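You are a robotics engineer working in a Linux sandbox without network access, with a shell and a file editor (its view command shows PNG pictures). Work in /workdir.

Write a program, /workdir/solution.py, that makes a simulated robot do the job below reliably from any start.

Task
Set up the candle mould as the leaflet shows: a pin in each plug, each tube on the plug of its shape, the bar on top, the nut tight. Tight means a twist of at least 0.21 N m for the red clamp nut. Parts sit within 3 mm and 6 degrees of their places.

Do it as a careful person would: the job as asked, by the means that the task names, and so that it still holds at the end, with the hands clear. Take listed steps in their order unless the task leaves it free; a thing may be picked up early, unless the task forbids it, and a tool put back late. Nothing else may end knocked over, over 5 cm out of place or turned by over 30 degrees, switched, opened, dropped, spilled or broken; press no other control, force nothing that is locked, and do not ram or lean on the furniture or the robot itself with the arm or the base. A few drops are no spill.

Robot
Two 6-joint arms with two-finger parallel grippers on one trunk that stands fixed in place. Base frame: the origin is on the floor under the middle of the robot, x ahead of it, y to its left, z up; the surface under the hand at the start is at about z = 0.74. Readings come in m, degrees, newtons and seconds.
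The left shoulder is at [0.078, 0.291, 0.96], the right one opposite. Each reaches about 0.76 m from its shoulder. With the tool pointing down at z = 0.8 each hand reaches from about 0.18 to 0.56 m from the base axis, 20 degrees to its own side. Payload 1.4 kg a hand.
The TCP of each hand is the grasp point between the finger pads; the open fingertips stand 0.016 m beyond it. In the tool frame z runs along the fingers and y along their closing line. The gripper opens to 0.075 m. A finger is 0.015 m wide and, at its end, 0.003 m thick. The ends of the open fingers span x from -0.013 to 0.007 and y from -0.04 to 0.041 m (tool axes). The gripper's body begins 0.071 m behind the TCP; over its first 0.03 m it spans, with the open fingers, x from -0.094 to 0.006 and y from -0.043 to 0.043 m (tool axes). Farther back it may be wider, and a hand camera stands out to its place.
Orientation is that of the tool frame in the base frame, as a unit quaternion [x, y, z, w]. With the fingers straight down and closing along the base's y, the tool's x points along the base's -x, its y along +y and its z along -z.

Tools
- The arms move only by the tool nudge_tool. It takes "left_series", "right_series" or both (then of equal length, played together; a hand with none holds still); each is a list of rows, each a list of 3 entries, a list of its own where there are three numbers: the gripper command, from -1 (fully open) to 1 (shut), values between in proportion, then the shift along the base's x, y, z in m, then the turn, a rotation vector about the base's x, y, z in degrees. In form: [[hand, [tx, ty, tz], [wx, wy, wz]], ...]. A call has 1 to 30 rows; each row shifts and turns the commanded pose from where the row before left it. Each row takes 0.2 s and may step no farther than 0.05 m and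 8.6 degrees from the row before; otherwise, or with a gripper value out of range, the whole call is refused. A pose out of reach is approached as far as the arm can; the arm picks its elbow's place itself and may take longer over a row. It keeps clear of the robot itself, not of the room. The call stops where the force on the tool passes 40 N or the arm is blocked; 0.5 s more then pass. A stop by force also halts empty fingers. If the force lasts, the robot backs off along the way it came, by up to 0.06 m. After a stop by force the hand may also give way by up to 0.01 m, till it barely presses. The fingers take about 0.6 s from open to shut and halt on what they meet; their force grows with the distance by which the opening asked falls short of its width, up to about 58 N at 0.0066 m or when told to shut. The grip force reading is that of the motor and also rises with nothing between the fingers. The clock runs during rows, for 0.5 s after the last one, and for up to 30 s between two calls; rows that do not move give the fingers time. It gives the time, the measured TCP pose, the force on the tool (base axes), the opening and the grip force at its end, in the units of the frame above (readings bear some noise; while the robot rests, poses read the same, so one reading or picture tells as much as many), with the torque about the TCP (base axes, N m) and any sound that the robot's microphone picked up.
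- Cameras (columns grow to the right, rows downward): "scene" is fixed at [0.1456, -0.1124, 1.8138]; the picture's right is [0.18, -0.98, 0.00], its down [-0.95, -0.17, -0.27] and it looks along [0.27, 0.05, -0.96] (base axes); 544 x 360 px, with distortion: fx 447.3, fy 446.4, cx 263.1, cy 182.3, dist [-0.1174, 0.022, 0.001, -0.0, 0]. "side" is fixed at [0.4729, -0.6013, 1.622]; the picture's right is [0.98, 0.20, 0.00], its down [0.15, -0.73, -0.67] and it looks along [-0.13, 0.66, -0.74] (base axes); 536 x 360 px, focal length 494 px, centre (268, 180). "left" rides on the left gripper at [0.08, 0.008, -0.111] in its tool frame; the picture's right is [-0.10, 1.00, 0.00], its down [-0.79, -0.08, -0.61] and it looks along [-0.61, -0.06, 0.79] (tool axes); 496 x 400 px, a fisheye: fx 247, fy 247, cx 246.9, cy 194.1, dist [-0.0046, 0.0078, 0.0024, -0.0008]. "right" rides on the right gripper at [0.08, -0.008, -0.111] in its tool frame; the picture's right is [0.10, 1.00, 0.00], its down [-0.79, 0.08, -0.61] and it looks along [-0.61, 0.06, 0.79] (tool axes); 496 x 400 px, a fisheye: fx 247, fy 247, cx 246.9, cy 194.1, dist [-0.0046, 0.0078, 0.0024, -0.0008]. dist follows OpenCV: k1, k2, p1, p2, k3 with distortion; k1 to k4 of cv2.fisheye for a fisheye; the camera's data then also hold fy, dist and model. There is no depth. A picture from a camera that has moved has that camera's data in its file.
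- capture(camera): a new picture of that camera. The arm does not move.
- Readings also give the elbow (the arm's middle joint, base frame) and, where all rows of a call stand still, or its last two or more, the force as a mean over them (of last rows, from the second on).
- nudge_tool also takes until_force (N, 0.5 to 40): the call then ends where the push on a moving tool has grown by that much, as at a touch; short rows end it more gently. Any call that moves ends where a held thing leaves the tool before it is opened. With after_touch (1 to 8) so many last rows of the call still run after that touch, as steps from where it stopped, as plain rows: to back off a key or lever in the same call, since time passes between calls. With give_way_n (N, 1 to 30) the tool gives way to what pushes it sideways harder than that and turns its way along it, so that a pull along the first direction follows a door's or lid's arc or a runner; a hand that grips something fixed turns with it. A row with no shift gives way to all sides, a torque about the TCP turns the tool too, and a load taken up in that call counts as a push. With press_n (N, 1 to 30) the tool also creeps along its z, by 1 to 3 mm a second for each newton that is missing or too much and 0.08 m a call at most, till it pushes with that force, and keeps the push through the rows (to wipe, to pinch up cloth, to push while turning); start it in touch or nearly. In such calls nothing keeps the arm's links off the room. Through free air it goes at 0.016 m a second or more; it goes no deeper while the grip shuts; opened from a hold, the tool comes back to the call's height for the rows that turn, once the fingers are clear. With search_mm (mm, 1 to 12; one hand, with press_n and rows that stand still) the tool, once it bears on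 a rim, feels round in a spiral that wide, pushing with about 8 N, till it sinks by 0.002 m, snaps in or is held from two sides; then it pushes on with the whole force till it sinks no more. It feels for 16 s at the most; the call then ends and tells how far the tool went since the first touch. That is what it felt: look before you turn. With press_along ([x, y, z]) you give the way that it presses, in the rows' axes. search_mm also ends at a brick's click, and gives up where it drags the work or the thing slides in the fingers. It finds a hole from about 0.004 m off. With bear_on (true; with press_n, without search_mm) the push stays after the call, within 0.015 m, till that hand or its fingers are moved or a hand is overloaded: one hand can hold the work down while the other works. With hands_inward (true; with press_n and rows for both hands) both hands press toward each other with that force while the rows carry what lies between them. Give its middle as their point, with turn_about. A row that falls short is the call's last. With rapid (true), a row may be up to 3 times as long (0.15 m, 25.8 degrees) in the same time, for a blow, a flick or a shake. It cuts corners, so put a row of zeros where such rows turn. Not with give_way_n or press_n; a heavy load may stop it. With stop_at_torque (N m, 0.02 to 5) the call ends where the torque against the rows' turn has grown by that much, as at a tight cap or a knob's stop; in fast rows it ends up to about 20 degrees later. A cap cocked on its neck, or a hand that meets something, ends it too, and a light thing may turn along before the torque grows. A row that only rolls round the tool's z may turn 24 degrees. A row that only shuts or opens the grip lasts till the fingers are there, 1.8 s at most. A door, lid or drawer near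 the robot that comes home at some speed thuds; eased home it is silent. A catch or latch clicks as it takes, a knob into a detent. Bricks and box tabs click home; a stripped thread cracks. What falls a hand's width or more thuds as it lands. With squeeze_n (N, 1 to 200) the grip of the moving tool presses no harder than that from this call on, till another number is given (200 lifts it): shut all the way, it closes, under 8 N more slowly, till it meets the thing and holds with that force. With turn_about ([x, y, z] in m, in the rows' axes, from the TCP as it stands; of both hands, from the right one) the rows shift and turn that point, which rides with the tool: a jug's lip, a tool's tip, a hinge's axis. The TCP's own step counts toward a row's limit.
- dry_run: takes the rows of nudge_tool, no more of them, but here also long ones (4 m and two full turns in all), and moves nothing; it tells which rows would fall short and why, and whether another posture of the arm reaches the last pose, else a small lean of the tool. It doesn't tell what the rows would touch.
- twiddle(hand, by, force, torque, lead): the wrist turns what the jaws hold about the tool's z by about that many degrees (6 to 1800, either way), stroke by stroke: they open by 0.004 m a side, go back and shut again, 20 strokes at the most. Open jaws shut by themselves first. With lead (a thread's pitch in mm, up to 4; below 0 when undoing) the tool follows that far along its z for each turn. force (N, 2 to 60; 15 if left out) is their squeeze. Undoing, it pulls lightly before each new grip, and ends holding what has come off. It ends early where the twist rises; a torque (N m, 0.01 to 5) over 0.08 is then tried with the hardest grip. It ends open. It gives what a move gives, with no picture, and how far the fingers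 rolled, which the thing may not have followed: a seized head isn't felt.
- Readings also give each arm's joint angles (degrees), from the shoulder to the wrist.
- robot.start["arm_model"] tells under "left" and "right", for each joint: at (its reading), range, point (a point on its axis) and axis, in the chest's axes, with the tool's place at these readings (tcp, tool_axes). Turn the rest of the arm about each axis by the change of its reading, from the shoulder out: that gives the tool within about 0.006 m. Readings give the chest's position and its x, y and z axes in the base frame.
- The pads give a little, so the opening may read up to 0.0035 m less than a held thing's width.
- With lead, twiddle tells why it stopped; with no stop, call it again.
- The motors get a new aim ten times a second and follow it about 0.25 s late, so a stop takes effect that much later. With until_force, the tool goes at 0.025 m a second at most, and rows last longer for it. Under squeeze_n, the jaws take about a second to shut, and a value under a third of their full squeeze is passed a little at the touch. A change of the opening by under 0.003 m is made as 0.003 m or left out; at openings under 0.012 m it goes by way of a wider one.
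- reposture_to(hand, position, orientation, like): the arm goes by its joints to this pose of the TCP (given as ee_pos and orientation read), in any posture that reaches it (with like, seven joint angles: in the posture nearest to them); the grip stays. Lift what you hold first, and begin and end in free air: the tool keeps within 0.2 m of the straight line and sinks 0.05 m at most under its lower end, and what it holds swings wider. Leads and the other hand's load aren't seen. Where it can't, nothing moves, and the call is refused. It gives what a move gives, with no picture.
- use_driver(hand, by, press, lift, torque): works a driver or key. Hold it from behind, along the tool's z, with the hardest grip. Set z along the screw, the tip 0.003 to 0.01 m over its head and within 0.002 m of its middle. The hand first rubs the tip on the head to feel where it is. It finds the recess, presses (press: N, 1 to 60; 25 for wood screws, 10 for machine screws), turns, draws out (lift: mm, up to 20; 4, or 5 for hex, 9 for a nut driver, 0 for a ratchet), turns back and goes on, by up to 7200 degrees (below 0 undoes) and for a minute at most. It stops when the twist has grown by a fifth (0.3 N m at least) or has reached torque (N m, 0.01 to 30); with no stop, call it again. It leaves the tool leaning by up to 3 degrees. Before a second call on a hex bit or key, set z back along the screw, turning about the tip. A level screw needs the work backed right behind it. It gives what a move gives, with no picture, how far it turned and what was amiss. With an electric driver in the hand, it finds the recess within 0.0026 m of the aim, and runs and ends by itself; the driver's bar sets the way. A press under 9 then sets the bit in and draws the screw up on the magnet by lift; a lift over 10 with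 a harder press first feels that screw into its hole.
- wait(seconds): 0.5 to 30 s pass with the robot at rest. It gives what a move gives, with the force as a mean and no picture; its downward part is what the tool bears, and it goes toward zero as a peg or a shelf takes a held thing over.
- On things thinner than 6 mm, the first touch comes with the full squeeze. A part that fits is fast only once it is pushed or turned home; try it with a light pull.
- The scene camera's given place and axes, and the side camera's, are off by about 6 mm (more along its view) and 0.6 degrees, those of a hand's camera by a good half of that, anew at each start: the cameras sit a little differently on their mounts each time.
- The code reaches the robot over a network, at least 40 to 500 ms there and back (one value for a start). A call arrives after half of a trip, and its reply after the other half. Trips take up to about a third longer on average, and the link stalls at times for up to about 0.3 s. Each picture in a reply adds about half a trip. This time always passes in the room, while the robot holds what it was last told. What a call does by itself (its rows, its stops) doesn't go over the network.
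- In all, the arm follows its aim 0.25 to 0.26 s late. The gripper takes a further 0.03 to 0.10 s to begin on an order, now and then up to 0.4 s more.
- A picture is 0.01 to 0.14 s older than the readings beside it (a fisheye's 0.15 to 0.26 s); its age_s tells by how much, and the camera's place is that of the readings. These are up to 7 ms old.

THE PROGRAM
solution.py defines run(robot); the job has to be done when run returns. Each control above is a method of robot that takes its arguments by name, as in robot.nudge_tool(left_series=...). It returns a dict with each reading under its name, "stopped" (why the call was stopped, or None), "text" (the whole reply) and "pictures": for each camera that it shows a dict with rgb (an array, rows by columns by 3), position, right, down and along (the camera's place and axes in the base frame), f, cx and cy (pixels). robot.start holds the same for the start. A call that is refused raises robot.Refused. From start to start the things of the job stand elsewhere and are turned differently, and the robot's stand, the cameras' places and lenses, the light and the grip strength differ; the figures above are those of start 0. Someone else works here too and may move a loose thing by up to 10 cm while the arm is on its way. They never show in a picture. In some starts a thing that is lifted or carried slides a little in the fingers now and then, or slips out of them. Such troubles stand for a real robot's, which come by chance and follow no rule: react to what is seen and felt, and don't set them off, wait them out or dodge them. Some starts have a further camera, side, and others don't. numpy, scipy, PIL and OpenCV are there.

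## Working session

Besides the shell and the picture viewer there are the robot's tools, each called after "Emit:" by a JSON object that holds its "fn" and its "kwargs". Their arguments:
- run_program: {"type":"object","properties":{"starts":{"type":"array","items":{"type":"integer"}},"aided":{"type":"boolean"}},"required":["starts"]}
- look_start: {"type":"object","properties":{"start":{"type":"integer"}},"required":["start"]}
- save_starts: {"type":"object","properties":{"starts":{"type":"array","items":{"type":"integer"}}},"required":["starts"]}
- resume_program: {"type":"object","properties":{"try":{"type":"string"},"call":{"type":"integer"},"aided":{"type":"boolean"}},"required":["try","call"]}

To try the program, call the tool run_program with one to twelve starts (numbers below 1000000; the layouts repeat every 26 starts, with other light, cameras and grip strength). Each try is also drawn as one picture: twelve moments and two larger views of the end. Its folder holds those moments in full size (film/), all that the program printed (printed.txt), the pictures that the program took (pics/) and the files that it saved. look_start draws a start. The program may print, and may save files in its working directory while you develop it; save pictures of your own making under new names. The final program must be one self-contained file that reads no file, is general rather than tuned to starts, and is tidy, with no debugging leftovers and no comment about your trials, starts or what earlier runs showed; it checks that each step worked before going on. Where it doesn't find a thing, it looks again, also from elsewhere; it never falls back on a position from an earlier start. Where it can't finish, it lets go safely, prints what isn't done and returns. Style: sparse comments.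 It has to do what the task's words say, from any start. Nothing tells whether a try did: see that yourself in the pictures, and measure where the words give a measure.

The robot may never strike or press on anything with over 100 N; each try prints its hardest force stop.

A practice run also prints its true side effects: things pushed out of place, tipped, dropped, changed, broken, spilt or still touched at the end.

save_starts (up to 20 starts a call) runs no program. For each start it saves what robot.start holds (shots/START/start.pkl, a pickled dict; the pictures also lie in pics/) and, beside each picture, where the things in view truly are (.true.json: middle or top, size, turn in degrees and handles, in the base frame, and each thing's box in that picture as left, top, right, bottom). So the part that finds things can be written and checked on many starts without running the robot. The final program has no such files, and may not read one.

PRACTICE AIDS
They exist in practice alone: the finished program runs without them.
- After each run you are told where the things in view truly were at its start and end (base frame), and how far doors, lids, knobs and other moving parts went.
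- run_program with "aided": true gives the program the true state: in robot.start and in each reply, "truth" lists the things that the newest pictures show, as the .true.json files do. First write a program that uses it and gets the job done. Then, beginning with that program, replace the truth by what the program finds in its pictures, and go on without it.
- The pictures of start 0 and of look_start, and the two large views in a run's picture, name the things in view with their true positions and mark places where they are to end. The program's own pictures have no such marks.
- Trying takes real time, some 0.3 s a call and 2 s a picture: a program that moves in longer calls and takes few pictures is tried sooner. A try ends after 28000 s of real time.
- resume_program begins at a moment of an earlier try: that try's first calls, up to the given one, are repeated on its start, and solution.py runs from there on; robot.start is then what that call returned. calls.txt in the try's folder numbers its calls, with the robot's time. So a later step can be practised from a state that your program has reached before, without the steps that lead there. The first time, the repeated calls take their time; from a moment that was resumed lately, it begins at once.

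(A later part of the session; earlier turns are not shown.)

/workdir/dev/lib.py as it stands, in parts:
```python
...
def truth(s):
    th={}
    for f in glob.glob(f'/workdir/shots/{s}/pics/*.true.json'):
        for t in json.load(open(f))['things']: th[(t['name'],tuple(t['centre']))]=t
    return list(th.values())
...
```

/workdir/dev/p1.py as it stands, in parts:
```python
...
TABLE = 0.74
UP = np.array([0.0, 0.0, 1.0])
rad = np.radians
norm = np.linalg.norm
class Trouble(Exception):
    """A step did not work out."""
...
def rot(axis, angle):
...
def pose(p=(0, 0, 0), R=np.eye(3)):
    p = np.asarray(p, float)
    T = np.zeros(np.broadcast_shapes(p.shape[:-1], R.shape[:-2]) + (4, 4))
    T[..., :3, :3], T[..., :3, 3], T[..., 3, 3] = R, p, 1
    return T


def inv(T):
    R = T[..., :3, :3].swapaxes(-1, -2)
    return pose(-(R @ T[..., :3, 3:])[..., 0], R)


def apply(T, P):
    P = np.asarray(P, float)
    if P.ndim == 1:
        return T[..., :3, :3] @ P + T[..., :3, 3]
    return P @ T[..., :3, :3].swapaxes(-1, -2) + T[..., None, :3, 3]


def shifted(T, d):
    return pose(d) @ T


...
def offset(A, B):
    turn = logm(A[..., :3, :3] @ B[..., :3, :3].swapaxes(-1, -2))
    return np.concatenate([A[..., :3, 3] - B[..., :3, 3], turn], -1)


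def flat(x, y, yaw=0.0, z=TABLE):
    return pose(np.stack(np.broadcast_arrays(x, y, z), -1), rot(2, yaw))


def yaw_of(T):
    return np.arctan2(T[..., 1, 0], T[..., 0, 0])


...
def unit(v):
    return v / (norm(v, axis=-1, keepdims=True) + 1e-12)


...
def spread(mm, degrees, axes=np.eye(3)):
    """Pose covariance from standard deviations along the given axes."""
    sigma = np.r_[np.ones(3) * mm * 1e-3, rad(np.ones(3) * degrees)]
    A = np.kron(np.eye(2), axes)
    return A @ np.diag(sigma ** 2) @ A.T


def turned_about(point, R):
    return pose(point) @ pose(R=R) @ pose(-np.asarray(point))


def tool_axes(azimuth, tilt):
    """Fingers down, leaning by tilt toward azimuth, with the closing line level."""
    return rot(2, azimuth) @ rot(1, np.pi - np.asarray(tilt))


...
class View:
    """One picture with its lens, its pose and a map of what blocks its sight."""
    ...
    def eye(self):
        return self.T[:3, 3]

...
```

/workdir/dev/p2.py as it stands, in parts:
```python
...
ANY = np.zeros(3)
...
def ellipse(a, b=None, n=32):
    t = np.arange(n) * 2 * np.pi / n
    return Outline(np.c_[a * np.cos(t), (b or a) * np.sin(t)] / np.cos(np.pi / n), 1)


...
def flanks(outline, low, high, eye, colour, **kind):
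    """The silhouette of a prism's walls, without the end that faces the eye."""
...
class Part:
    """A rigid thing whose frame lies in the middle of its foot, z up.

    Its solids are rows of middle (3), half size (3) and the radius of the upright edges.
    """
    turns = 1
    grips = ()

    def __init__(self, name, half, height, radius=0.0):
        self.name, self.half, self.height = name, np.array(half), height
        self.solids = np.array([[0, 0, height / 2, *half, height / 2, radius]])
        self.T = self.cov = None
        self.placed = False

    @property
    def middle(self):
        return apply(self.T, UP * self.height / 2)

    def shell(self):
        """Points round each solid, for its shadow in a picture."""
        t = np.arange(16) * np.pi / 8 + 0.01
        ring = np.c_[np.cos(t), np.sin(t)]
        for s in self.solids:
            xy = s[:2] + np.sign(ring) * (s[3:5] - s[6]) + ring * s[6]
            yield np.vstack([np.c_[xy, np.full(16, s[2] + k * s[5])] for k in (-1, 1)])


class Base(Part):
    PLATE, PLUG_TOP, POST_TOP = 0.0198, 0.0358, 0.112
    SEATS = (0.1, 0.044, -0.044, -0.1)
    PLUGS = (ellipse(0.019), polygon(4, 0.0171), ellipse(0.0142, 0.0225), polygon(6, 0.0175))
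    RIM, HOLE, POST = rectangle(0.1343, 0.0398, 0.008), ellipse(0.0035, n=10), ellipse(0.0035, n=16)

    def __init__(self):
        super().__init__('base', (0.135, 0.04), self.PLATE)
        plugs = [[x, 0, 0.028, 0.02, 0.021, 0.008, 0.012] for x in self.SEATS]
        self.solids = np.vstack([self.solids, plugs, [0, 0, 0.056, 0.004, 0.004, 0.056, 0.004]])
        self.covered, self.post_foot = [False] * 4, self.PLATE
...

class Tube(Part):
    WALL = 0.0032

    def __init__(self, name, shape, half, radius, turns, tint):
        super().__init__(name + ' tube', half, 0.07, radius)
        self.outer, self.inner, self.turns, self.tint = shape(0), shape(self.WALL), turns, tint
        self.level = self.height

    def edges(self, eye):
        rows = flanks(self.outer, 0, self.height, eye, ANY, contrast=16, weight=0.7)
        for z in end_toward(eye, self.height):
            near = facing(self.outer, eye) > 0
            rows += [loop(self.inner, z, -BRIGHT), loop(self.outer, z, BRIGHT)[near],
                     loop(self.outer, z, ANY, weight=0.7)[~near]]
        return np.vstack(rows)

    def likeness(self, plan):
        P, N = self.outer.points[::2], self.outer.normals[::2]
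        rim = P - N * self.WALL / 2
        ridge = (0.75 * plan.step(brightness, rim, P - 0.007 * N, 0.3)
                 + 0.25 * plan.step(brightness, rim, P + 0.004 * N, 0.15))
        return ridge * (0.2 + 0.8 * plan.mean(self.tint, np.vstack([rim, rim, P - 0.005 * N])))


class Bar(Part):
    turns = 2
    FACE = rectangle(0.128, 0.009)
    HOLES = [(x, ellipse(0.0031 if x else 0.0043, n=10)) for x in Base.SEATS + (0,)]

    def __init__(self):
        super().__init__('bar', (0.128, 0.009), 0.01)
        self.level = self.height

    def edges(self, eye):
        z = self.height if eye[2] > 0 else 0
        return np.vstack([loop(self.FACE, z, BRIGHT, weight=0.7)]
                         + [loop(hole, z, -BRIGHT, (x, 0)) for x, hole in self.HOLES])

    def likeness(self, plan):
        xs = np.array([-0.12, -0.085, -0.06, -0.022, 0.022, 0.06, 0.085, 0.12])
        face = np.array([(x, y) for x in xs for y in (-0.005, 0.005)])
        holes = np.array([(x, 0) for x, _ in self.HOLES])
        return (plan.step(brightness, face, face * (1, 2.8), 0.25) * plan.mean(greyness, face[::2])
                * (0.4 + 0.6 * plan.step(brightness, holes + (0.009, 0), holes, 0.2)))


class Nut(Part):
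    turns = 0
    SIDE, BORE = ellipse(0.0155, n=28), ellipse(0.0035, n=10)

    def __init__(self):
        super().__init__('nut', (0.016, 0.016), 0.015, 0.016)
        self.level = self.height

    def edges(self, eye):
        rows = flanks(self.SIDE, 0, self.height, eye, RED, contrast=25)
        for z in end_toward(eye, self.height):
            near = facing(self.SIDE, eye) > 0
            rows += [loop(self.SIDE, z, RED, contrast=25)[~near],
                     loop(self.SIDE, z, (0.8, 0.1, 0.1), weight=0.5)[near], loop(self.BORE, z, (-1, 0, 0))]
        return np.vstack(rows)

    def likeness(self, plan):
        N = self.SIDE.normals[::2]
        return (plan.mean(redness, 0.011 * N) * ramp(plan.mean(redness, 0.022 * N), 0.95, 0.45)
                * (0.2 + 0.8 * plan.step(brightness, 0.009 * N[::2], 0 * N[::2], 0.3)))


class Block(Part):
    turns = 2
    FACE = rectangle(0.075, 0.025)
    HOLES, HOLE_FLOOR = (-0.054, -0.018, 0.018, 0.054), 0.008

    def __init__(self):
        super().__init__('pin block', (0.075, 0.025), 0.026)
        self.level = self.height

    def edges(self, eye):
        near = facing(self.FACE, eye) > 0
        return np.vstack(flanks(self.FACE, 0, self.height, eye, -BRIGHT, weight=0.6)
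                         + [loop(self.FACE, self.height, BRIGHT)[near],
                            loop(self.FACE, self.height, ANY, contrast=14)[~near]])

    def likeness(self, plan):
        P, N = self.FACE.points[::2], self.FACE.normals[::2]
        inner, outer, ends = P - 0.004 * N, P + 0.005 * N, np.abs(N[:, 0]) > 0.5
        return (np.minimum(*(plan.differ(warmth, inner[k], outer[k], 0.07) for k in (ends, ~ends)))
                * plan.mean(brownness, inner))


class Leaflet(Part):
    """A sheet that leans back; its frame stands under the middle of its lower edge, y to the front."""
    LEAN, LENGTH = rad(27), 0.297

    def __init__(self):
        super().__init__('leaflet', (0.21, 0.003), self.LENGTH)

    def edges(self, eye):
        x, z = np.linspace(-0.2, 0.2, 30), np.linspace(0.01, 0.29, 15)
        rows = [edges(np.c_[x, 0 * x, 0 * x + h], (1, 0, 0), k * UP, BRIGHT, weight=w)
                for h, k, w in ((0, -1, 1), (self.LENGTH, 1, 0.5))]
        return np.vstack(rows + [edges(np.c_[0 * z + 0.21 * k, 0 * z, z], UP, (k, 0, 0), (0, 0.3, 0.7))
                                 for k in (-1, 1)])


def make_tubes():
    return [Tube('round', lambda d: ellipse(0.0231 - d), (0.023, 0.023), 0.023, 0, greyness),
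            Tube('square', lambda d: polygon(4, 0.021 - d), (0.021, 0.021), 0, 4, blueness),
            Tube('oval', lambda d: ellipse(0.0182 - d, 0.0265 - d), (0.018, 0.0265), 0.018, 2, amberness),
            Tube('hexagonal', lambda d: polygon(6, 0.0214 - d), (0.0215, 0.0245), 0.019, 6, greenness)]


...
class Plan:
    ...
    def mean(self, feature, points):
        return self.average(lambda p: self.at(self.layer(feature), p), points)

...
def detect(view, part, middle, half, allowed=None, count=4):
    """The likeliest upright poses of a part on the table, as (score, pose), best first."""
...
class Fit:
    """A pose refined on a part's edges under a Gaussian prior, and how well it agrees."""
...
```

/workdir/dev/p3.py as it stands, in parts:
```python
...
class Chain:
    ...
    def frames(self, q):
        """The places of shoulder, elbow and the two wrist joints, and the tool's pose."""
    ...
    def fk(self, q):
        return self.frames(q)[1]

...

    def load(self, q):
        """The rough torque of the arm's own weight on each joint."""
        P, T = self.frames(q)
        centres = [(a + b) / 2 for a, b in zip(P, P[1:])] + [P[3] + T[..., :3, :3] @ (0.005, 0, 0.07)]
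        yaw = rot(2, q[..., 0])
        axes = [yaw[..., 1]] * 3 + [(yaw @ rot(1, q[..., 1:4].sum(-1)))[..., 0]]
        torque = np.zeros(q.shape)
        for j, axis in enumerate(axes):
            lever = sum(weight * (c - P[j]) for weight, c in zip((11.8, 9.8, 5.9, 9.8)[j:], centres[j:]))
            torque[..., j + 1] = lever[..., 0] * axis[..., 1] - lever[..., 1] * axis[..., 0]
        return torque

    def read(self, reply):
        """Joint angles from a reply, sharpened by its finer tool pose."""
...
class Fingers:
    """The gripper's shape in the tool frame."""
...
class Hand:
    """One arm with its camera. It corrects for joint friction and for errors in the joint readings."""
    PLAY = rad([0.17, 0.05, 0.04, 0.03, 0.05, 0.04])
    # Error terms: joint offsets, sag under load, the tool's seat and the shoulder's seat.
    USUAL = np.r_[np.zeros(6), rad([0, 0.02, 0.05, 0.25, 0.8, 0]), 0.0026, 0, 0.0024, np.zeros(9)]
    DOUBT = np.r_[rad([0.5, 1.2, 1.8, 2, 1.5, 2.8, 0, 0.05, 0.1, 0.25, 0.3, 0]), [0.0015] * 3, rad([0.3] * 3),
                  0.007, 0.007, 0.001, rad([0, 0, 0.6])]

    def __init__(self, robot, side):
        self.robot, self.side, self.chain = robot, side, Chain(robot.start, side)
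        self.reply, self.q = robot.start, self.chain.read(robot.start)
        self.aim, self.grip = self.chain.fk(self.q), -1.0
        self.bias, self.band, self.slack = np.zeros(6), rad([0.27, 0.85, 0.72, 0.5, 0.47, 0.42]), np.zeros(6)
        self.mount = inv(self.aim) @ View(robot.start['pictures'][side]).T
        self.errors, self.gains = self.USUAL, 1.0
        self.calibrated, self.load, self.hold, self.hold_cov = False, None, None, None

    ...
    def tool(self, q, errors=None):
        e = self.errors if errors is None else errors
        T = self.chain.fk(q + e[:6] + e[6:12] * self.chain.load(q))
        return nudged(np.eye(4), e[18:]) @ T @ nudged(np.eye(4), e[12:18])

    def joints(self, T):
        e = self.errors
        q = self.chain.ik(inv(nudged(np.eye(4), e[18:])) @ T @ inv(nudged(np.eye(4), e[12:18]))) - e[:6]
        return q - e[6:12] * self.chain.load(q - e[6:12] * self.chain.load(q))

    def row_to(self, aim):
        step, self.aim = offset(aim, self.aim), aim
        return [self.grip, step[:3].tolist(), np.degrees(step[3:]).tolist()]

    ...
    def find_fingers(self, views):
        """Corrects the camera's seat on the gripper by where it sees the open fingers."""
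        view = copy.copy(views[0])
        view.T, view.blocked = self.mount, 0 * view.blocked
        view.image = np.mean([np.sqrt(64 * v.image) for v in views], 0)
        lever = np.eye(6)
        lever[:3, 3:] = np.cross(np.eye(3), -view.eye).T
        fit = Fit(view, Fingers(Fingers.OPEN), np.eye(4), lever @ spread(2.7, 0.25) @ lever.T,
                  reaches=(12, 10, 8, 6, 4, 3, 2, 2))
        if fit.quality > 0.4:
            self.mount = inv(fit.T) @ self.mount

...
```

View /tmp/a.png

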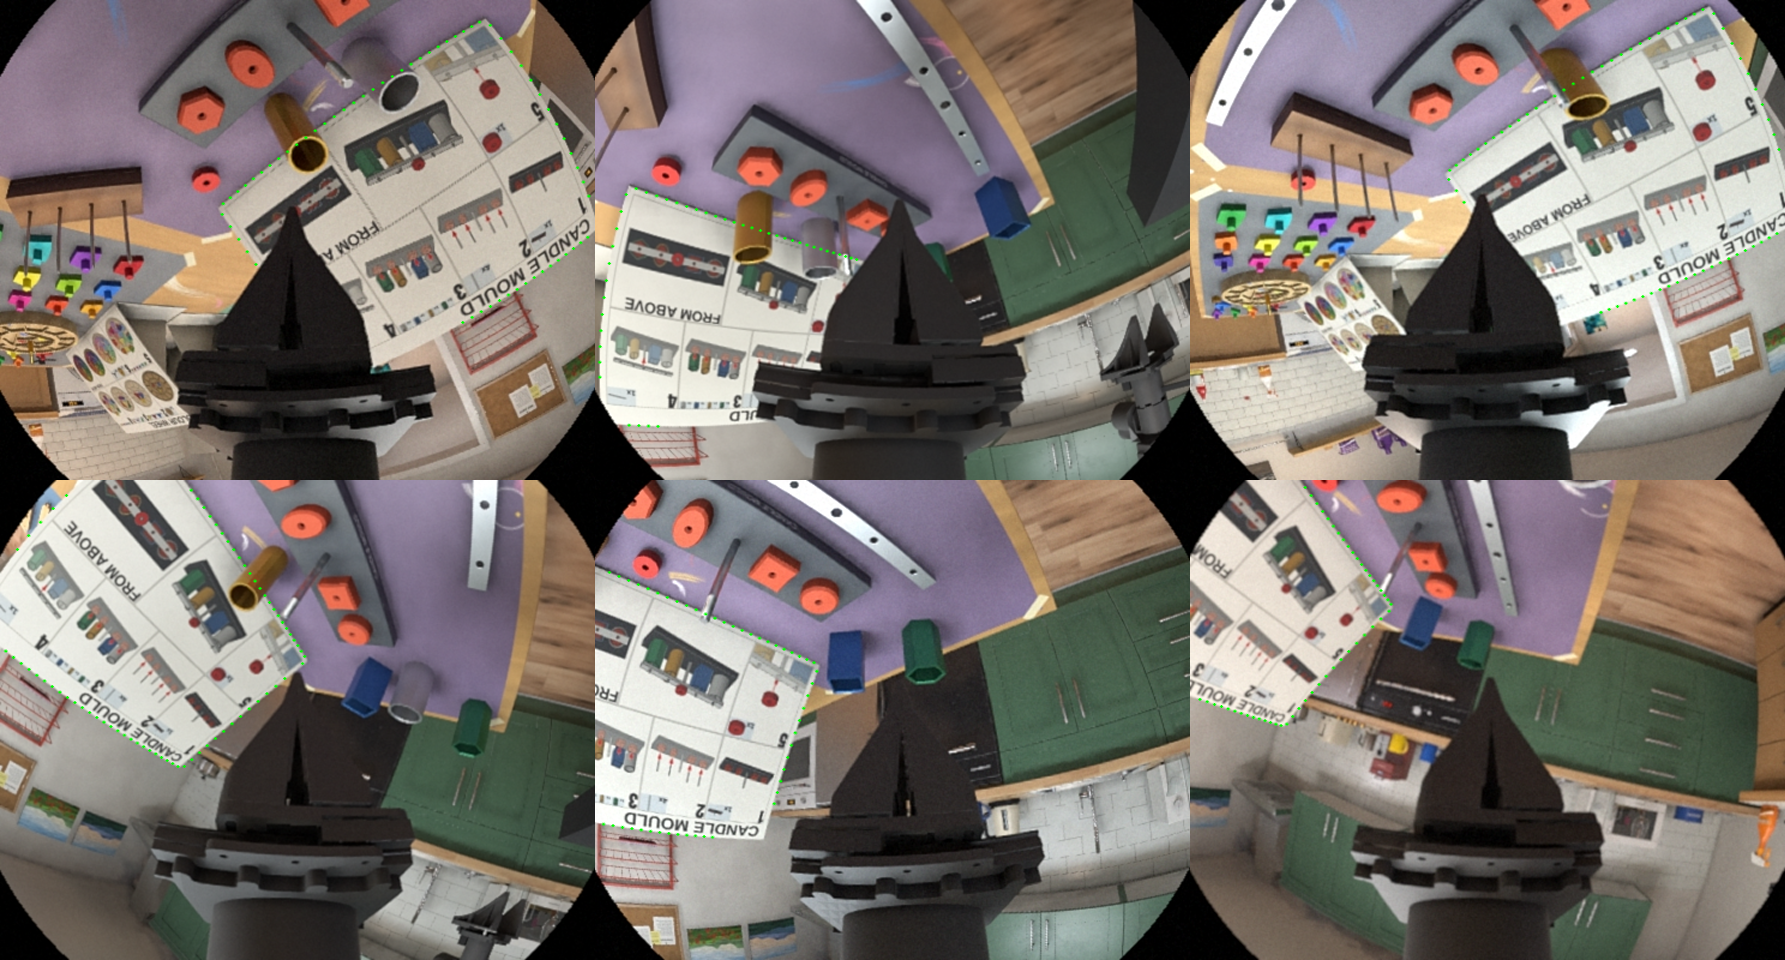

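```bash
cd /workdir/dev
python3 - <<'E'
s=open('p1.py').read()
s=s.replace('''def turned_about(''','''def hinged(cov, arm):
    """A covariance about the point at arm from a frame's origin, restated for that origin."""
    lever = np.eye(6)
    lever[:3, 3:] = np.cross(arm, np.eye(3)).T
    return lever @ cov @ lever.T


def levelled(T):
    return flat(T[0, 3], T[1, 3], yaw_of(T))


def turned_about(''')
open('p1.py','w').write(s)
s=open('p3.py').read()
s=s.replace('''        lever = np.eye(6)
        lever[:3, 3:] = np.cross(np.eye(3), -view.eye).T
        fit = Fit(view, Fingers(Fingers.OPEN), np.eye(4), lever @ spread(2.7, 0.25) @ lever.T,
''','''        fit = Fit(view, Fingers(Fingers.OPEN), np.eye(4), hinged(spread(2.7, 0.25), view.eye),
''')
s=s.replace("0.0026, 0, 0.0024,","0.0015, 0, 0.0015,")
s=s.replace('''    def row_to(''','''    def balls(self, q, gap):
        """The middles and radii of spheres round gripper, forearm and load, at joint positions q."""
        rows, P = Fingers(gap).balls(), self.chain.frames(q)[0]
        if self.load is not None:
            cover = self.load.balls()
            rows = np.vstack([rows, np.c_[apply(self.hold, cover[:, :3]), cover[:, 3]]])
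        arm = np.stack([P[1] + t * (P[2] - P[1]) for t in (0, 0.25, 0.5, 0.75, 1)] + [P[3]], -2)
        return np.concatenate([arm, apply(self.tool(q), rows[:, :3])], -2), np.r_[[0.045] * 6, rows[:, 3]]

    def shell(self):
        P, T = self.chain.frames(self.q)
        star = 0.06 * np.vstack([np.eye(3), -np.eye(3)])
        return ([np.vstack([a + star, b + star]) for a, b in zip(P, P[1:])]
                + [apply(T, points) for points in Fingers(self.gap).shell()]
                + [np.vstack([P[3], apply(T, self.mount[:3, 3]) + star / 2])])

    def row_to(''')
s=s.replace("self.calibrated, self.load, self.hold, self.hold_cov = False, None, None, None","self.calibrated, self.load, self.hold = False, None, None")
s=s.replace("def load(self, q):","def weight(self, q):").replace("chain.load(","chain.weight(")
s=s.replace("weight * (c - P[j]) for weight, c in","force * (c - P[j]) for force, c in")
open('p3.py','w').write(s)

s=open('p2.py').read()
s=s.replace('''    turns = 1
    grips = ()
''','''    turns = 1
    sides = np.arange(0, 360, 15)
    best_tilt, sweep, squeeze, slack = 15, 0, 30, 0.008
''')
s=s.replace('''        self.T = self.cov = None
        self.placed = False
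''','''        self.T = self.seat = None
''')
s=s.replace('''    def shell(self):
        """Points round each solid''','''    def width(self, side):
        return 2 * self.half[0]

    def pinches(self, tilt):
        """Where to grip, as a height on the part, the point of the tool that goes there, and a cost."""
        return [(0.0015 + 0.006 * np.cos(tilt) + 0.006 * abs(np.sin(tilt)), (-0.001, 0, 0.01), 0)]

    def balls(self):
        r = self.half.min() if self.height > 0.02 else self.height
        x, z = (np.linspace(a, b, int((b - a) / max(r, 0.006)) + 2) for a, b in (
            (r - self.half[0], self.half[0] - r), (r / 2, max(r / 2, self.height - r / 2))))
        return np.array([(a, 0, b, r) for a in np.unique(x) for b in np.unique(z)])

    def distance(self, P):
        """How far points lie outside the part."""
        P, nearest = apply(inv(self.T), P), np.inf
        for s in self.solids:
            d = np.abs(P - s[:3]) - s[3:6] + (s[6], s[6], 0)
            side = np.hypot(np.maximum(d[..., 0], 0), np.maximum(d[..., 1], 0)) - s[6]
            nearest = np.minimum(nearest, np.hypot(np.maximum(side, 0), np.maximum(d[..., 2], 0))
                                 + np.minimum(np.maximum(side, d[..., 2]), 0))
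        return nearest

    def shell(self):
        """Points round each solid''')
s=s.replace("yield np.vstack([np.c_[xy, np.full(16, s[2] + k * s[5])] for k in (-1, 1)])","yield apply(self.T, np.vstack([np.c_[xy, np.full(16, s[2] + k * s[5])] for k in (-1, 1)]))")
s=s.replace('''class Tube(Part):
    WALL = 0.0032

    def __init__(self, name, shape, half, radius, turns, tint):
        super().__init__(name + ' tube', half, 0.07, radius)
        self.outer, self.inner, self.turns, self.tint = shape(0), shape(self.WALL), turns, tint
        self.level = self.height
''','''class Pin(Part):
    turns, best_tilt, squeeze, sure = 0, 25, 200, 0.3
    SIDE = ellipse(0.002, n=12)

    def __init__(self):
        super().__init__('pin', (0.002, 0.002), 0.09, 0.002)
        self.sunk = 0.0

    def pinches(self, tilt):
        return [(0.055, (-0.002, 0, 0.005), 0), (0.07, (-0.002, 0, 0.005), 0.5)]

    def edges(self, eye):
        return np.vstack(flanks(self.SIDE, self.sunk, self.height, eye, ANY, contrast=16)[self.sunk > 0:])


class Tube(Part):
    WALL = 0.0032

    def __init__(self, name, shape, half, radius, turns, sides, tint, sure):
        super().__init__(name + ' tube', half, 0.07, radius)
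        self.outer, self.inner, self.turns, self.tint = shape(0), shape(self.WALL), turns, tint
        self.sides, self.sure = np.arange(90, 450, sides), sure

    def width(self, side):
        return np.ptp(self.outer.corners @ (-np.sin(side), np.cos(side)))

    def pinches(self, tilt):
        return [(0.06, (-0.002, 0, 0.005), 0), (0.05, (-0.002, 0, 0.005), 0.1)]
''')
s=s.replace("0.023, 0, greyness)","0.023, 0, 15, greyness, 0.62)").replace("0, 4, blueness)","0, 4, 90, blueness, 0.47)").replace("0.018, 2, amberness)","0.018, 2, 90, amberness, 0.45)").replace("0.019, 6, greenness)","0.019, 6, 60, greenness, 0.47)")
s=s.replace("        self.level = self.height\n","")
s=s.replace("self.name, self.half, self.height = name, np.array(half), height","self.name, self.half, self.height, self.level = name, np.array(half), height, height")
s=s.replace('''class Bar(Part):
    turns = 2
''','''class Bar(Part):
    turns, sides, best_tilt, squeeze, sure = 2, np.array([0, 180]), 10, 200, 0.66
''')
s=s.replace('''        super().__init__('bar', (0.128, 0.009), 0.01)
''','''        super().__init__('bar', (0.128, 0.009), 0.01)

    def width(self, side):
        return 2 * self.half[1]
''')
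s=s.replace('''class Nut(Part):
    turns = 0
''','''class Nut(Part):
    turns, best_tilt, sweep, sure = 0, 5, 5, 0.66
''')
s=s.replace('''class Block(Part):
    turns = 2
''','''class Block(Part):
    turns, sure = 2, 0.62
''')
s=s.replace('''class Base(Part):
''','''class Base(Part):
    sure = 0.6
''')
s=s.replace("LEAN, LENGTH = rad(27), 0.297","LEAN, LENGTH = rad(29), 0.297")
s=s.replace('"""A sheet that leans back; its frame stands under the middle of its lower edge, y to the front."""','"""A sheet that leans back; its frame lies in the middle of its lower edge, y to the front."""')
s=s.replace("        super().__init__('leaflet', (0.21, 0.003), self.LENGTH)\n","        super().__init__('leaflet', (0.21, 0.003), self.LENGTH)\n        self.solids[0, [1, 4]] = -0.04, 0.043\n")
open('p2.py','w').write(s)
E
cat > p4.py <<'E'


# ---------------------------------------------------------------- planning

TILTS = rad(np.arange(-20, 66, 5))


def clearance(hand, q, gap, obstacles, floor=True):
    """The least distance between the arm at joint positions q and the things round it."""
    P, radii = hand.balls(q, gap)
    # Only the fingers and their load may come down among low things that are not in the map.
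    headroom = P[..., 2] - TABLE - np.where(radii < 0.0125, -0.012, 0.022)
    trunk = np.maximum(np.maximum(P[..., 0] - 0.12, P[..., 2] - 0.98), np.abs(P[..., 1]) - 0.38)
    free = np.minimum(headroom, trunk) - radii if floor else np.ones(P.shape[:-1])
    for thing in obstacles:
        near = norm(P - thing.middle, axis=-1) - radii < norm(thing.half) + thing.height / 2 + 0.12
        near &= P[..., 2] - radii < thing.middle[2] + max(thing.height, 0.11) + 0.04
        free[near] = np.minimum(free[near], thing.distance(P[near]) - np.broadcast_to(radii, near.shape)[near])
    return free.min(-1)


def pose_costs(hand, poses, lifts, gap, obstacles):
    """How awkward tool poses are, together with the way up from them; infinite where impossible."""
    q = hand.joints(np.stack([shifted(poses, UP * lift) for lift in lifts], 1))
    margin, cost = hand.chain.margin(q).min(1), np.full(len(poses), np.inf)
    for k in np.array_split(np.flatnonzero(margin > 2.5), 4):
        if len(k):
            room = clearance(hand, q[k], gap, obstacles).min(1)
            cost[k] = np.where(room > 0.001, 0.008 / np.maximum(room, 0.001), np.inf)
    return cost + 5 / np.maximum(margin, 1) + 0.25 * (q[:, 0, 4:] ** 2).sum(1)


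class Grasp:
    """A hand, its pose on a part, and the part's pose at the goal; the cost covers both ends."""

    def __init__(self, cost=np.inf, hand=None, G=None, width=None, pinch=None, goal=None):
        self.cost, self.hand, self.G, self.width, self.pinch, self.goal = cost, hand, G, width, pinch, goal


def best_grasp(hand, part, goal, rise, obstacles):
    """The best way for one hand to bring a part to its goal, coming down to it from rise above."""
    sides = rad(part.sides)
    options = [(tilt, *pinch) for tilt in TILTS for pinch in part.pinches(tilt)]
    tilts, heights, points, extras = map(np.array, zip(*options))
    G = pose(heights[:, None] * UP, tool_axes(sides[:, None], tilts)) @ pose(-points)
    widths = np.array([part.width(side) for side in sides]).round(3)
    take, put = np.zeros((2,) + G.shape[:2])
    for width in np.unique(widths):
        k, shape = widths == width, (-1, len(options))
        poses = G[k].reshape(-1, 4, 4)
        take[k] = pose_costs(hand, part.T @ poses, (0, 0.025, 0.05), width + 2 * part.slack, obstacles).reshape(shape)
        put[k] = pose_costs(hand, goal @ poses, (0, 0.025, rise), max(width + 0.007, 0.014), obstacles).reshape(shape)
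    put = np.mean([np.roll(put, k, 0) for k in range(part.sweep + 1)], 0)
    alike = np.cos((sides[:, None] - sides) * part.turns) > 0.999
    cost = (take[:, None] + put + np.where(alike, 0, np.inf)[..., None]
            + extras + ((tilts - rad(part.best_tilt)) / rad(25)) ** 2)
    a, b, m = np.unravel_index(cost.argmin(), cost.shape)
    return Grasp(cost[a, b, m], hand, G[a, m], widths[a], points[m], goal @ flat(0, 0, sides[b] - sides[a], 0))


def joint_path(hand, corners):
    """Steps of one row each along straight lines in joint space, slower at both ends."""
    fine = np.vstack([np.linspace(a, b, 20) for a, b in zip(corners, corners[1:])])
    T = hand.chain.fk(fine)
    d = offset(T[1:], T[:-1])
    rows = np.r_[0, np.cumsum(np.max([norm(d[:, :3], axis=1) / 0.03, norm(d[:, 3:], axis=1) / rad(6.5),
                                      np.abs(np.diff(fine, axis=0)).max(1) / rad(7)], 0) + 1e-9)]
    t = np.linspace(0, 1, int(1.25 * rows[-1]) + 3)[1:]
    t = t - 0.75 * np.sin(2 * np.pi * t) / (2 * np.pi) * np.where(t < 0.5, 0.5, 1)
    return np.stack([np.interp(t * rows[-1], rows, column) for column in fine.T], 1), fine


def route(hand, goal, obstacles, room=0.025):
    """A path to the goal joints that keeps its distance, by way of higher and nearer poses if need be."""
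    def via(q, up, back):
        T = hand.tool(q)
        inward = unit((hand.chain.root - T[:3, 3]) * (1, 1, 0))
        q = hand.joints(shifted(T, UP * up + back * inward))
        return np.clip(q, hand.chain.limits[:, 0] + rad(3), hand.chain.limits[:, 1] - rad(3))

    ends = np.array([hand.links, goal])
    allowed = np.minimum(clearance(hand, ends, hand.gap, obstacles) - 0.002, room)
    detours, best = [(0, 0), (0.04, 0), (0.08, 0), (0.06, 0.06), (0.13, 0.03), (0.12, 0.12)], (-np.inf, None)
    for first, second in sorted(((a, b) for a in detours for b in detours), key=np.sum):
        path, fine = joint_path(hand, [ends[0], via(ends[0], *first), via(goal, *second), goal])
        P = hand.chain.fk(fine)[:, :3, 3]
        wanted = np.minimum(room, (allowed + 0.15 * norm(P[:, None] - P[[0, -1]], axis=-1)).min(1))
        spare = (clearance(hand, fine, hand.gap, obstacles) - wanted).min()
        if spare >= 0:
            return path
        best = max(best, (spare, path), key=lambda option: option[0])
    if best[0] < -0.6 * room:
        raise Trouble('no free way for the %s arm' % hand.side)
    return best[1]


def viewpoints(hand, base, obstacles, count=6):
    """Joint positions, as unlike each other as can be, from which the hand sees the whole base."""
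    random, n = np.random.default_rng(0), 2500
    P = base.T[:3, 3] + random.uniform((-0.16, -0.14, 0.16), (0.0, 0.14, 0.22), (n, 3))
    azimuth = np.arctan2(*(P - hand.chain.root).T[1::-1]) + random.uniform(-0.7, 0.7, n)
    T = pose(P, tool_axes(azimuth, random.uniform(0, 0.8, n)) @ rot(2, random.uniform(-0.8, 0.8, n)))
    q = hand.joints(T)
    sight = unit(apply(inv(T @ hand.mount), apply(base.T, [(x, 0, base.PLATE) for x in (-0.135, 0, 0.135)])))
    q = q[(hand.chain.margin(q) > 5) & (sight[..., 2].min(1) > 0.7) & (sight[:, 1, 1] < -0.08)
          & (sight[..., 1].min(1) > -0.6)]
    q = q[clearance(hand, q, Fingers.OPEN, obstacles) > 0.04] if len(q) else q
    if len(q) < count:
        raise Trouble('the %s hand cannot look at the base' % hand.side)
    chosen = [q[norm(q - q.mean(0), axis=1).argmin()]]
    while len(chosen) < count:
        chosen.append(q[norm(q[:, None] - np.array(chosen), axis=-1).min(1).argmax()])
    tour = [chosen.pop(0)]
    while chosen:
        tour.append(chosen.pop(norm(chosen - tour[-1], axis=1).argmin()))
    return tour
E
cat > t4.py <<'E'
from lib import *
from multiprocessing import Pool
cv2.setNumThreads(1)
class R: pass
def one(s):
    r=R(); r.start=pickle.load(open(f'../shots/{s}/start.pkl','rb')); H=[Hand(r,k) for k in('left','right')]
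    v=View(r.start['pictures']['scene']); th=truth(s); b=Base(); T=detect(v,b,(.52,.05),.22,count=1)[0][1]
    b.T=flat(T[0,3],T[1,3] if s!=21 else -.055,yaw_of(T)%np.pi); L=Leaflet(); L.T=b.T@pose((0,-.135,.005),rot(0,L.LEAN)); t0=time.time()
    tubes=make_tubes(); bar,nut,block=Bar(),Nut(),Block(); pins=[]
    for t in th:
        T=flat(*t['centre'][:2],rad(t['yaw']))
        for p in tubes+[bar,nut]:
            if p.name.split()[0] in t['name']: p.T=T
        if t['name']=='wick pin': p=Pin(); p.T=flat(*t['centre'][:2],0,.748); pins.append(p)
    c=np.array([p.T[:3,3] for p in pins]); d=np.linalg.svd(c-c.mean(0))[2][0]; block.T=flat(*c.mean(0)[:2],np.arctan2(d[1],d[0])); pins.sort(key=lambda p:p.T[0,3])
    things=[p for p in [b,L,block,bar,nut]+tubes+pins if p.T is not None]
    out=f'{s:2d} '
    for h in H:
        try: viewpoints(h,b,things)
        except Trouble as e: out+=str(e)
    for p,x,z,rise in [(p,x,.02,.04) for p,x in zip(pins,Base.SEATS)]+[(tubes[k],Base.SEATS[k],.0198,.105) for k in(1,2,0,3)]+[(bar,0,.09,.035),(nut,0,.105,.03)]:
        if p.T is None: out+=' | ?'; continue
        g=min([best_grasp(h,p,b.T@pose((x,0,z)),rise,[o for o in things if o is not p]) for h in H],key=lambda g:g.cost)
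        out+=' | %s%s %.1f %.0f'%(p.name[:2],g.hand.side[0].upper(),g.cost,np.degrees(np.arccos(-g.G[2,2]))); p.T=b.T@pose((x,0,z))
    return out+' %.0fs'%(time.time()-t0)
with Pool(2) as p:
    for r in p.imap(one,range(26)): print(r)
E
python3 t4.py
```

```text
 0  | piL 1.6 30 | piL 1.6 35 | piR 1.5 35 | piR 1.2 30 | sqL 1.4 15 | ovL 2.8 30 | roL 2.2 20 | heL 1.5 20 | baL 2.6 10 | nuL 4.2 35 3s
 1  | piR 1.3 35 | piR 1.5 35 | piR 1.3 30 | piR 1.1 25 | sqL 2.3 30 | ovR 2.7 40 | roL 1.9 30 | heL 4.5 40 | baR 2.9 15 | nuR 2.4 15 3s
 2  | piL 1.5 35 | piL 1.7 35 | piR 1.4 35 | piR 1.1 30 | sqL 3.1 35 | ovL 6.5 30 | roL 2.0 25 | heL 3.1 35 | baL 3.8 30 | nuR 4.7 35 3s
 3  | piR 1.6 40 | piR 1.7 35 | piR 1.4 35 | piR 1.2 30 | sqL 3.7 30 | ovR 6.7 40 | roL 2.1 30 | heR 3.0 45 | baR 4.0 35 | nuR 3.4 30 2s
 4  | piL 1.6 40 | piL 1.7 35 | piL 1.5 35 | piR 1.2 30 | sqL inf 20 | ovR 2.9 40 | roL 6.4 55 | heL 5.0 55 | baL inf 20 | nuL inf 20 3s
 5  | piL 1.5 35 | piL 1.7 40 | piR 1.4 35 | piR 1.1 30 | sqL 1.9 20 | ovL 2.3 25 | roL 1.7 20 | heL 2.1 30 | baL 2.8 15 | nuR 3.3 25 3s
 6  | piR 1.7 40 | piR 1.7 35 | piR 1.3 35 | piR 1.1 30 | sqL 2.1 25 | ovR 2.8 40 | roL 1.6 20 | heL 2.5 35 | baL 3.1 20 | nuL 2.7 20 3s
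 7  | piL 1.6 35 | piR 1.8 35 | piR 1.4 35 | piR 1.1 25 | sqL 1.5 20 | ovL 5.0 40 | roL 2.1 25 | heL 2.2 30 | baL 2.8 20 | nuL 6.9 35 2s
 8  | piR 1.4 35 | piR 1.6 35 | piR 1.3 35 | piR 1.0 25 | sqL 2.3 25 | ovL 2.9 35 | roL 1.6 20 | heR 2.1 35 | baR 3.0 20 | nuR 2.8 20 3s
 9  | piL 1.5 35 | piL 1.7 35 | piR 1.4 35 | piR 1.1 25 | sqL 1.6 20 | ovL 3.1 30 | roL 2.0 25 | heR 2.1 35 | baL 3.0 20 | nuR 3.3 25 3s
10  | piR 1.7 40 | piR 1.7 35 | piR 1.4 35 | piR 1.1 30 | sqL 3.3 35 | ovL inf 20 | roL 2.1 30 | heR 3.7 50 | baR 3.9 35 | nuL inf 20 3s
11  | piL 1.5 35 | piL 1.6 35 | piR 1.4 35 | piR 1.1 25 | sqL 1.6 20 | ovL 2.6 25 | roL 1.5 15 | heL 2.2 30 | baL 4.2 10 | nuL 2.5 15 3s
12  | piL 1.5 35 | piL 1.6 35 | piR 1.5 35 | piR 1.2 30 | sqL 1.6 15 | ovL 2.1 20 | roL 1.7 20 | heL 1.7 25 | baL 2.9 10 | nuL 3.4 30 3s
13  | piL 1.8 40 | piL 2.1 45 | piR 1.6 40 | piR 1.4 35 | sqL 2.6 30 | ovL inf 20 | roL 1.9 25 | heL 2.7 35 | baL 3.8 30 | nuL 2.9 20 2s
14  | piR 1.6 40 | piR 1.6 35 | piR 1.4 35 | piR 1.1 30 | sqL 3.1 40 | ovL 3.9 40 | roL 1.9 25 | heR 2.6 40 | baR 4.7 35 | nuR 4.4 35 2s
15  | piR 1.6 40 | piR 1.7 35 | piR 1.4 35 | piR 1.1 30 | sqL 1.8 20 | ovL 3.0 30 | roL 1.5 20 | heL 2.0 30 | baL 2.7 15 | nuR 3.0 25 2s
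16  | piL 1.4 35 | piL 1.6 35 | piR 1.5 35 | piR 1.1 25 | sqL 1.7 20 | ovL 2.4 25 | roL 1.8 25 | heL 2.1 30 | baL 2.7 15 | nuR 6.3 35 2s
17  | piR 1.6 35 | piR 1.7 35 | piR 1.4 35 | piR 1.1 25 | sqL 1.5 20 | ovL 2.6 30 | roL 1.4 20 | heL 2.1 30 | baL 2.9 15 | nuL 5.3 25 3s
18  | piL 1.3 35 | piL 1.5 35 | piL 1.7 40 | piR 1.8 40 | sqL inf 20 | ovL 2.6 20 | roL 1.9 20 | heL 2.1 25 | baL 3.8 10 | nuL 2.5 15 2s
19  | piL 2.3 45 | piL 2.0 40 | piR 1.6 35 | piR 1.1 25 | sqL inf 20 | ovL 2.9 40 | roL 6.6 55 | heL 4.7 50 | baL inf 20 | nuR 5.8 40 2s
20  | piR 1.6 40 | piR 1.6 35 | piR 1.3 35 | piR 1.1 30 | sqL 3.2 35 | ovR 6.0 45 | roL 2.1 30 | heR 2.3 35 | baR 4.4 35 | nuL inf 20 2s
21  | piR 1.3 30 | piR 1.4 30 | piR 1.3 30 | piR 1.1 30 | sqL 2.2 30 | ovR 3.8 40 | roL 1.5 25 | heL 4.2 45 | baR 2.8 15 | nuR 2.4 15 3s
22  | piR 1.6 40 | piR 1.8 35 | piR 1.4 35 | piR 1.2 30 | sqL 1.7 15 | ovL 2.4 25 | roL 1.6 20 | heL 2.1 25 | baL 2.5 15 | nuR 3.2 25 3s
23  | piR 1.7 40 | piR 1.7 35 | piR 1.4 35 | piR 1.1 30 | sqL 3.0 30 | ovR 4.1 40 | roL 2.2 30 | heL 3.7 40 | baR 4.1 35 | nuR 3.3 30 2s
24  | piL 1.7 40 | piL 1.8 40 | piR 1.6 40 | piR 1.4 35 | sqL 2.5 25 | ovL 2.4 30 | roL 2.1 25 | heL 2.3 30 | baL 3.5 20 | nuL 3.6 30 2s
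25  | piR 1.4 35 | piR 1.6 30 | piR 1.3 30 | piR 1.0 25 | sqL 5.8 35 | ovL 2.7 35 | roL 1.6 20 | heL 2.7 35 | baR 2.8 20 | nuR 2.6 20 2s
```

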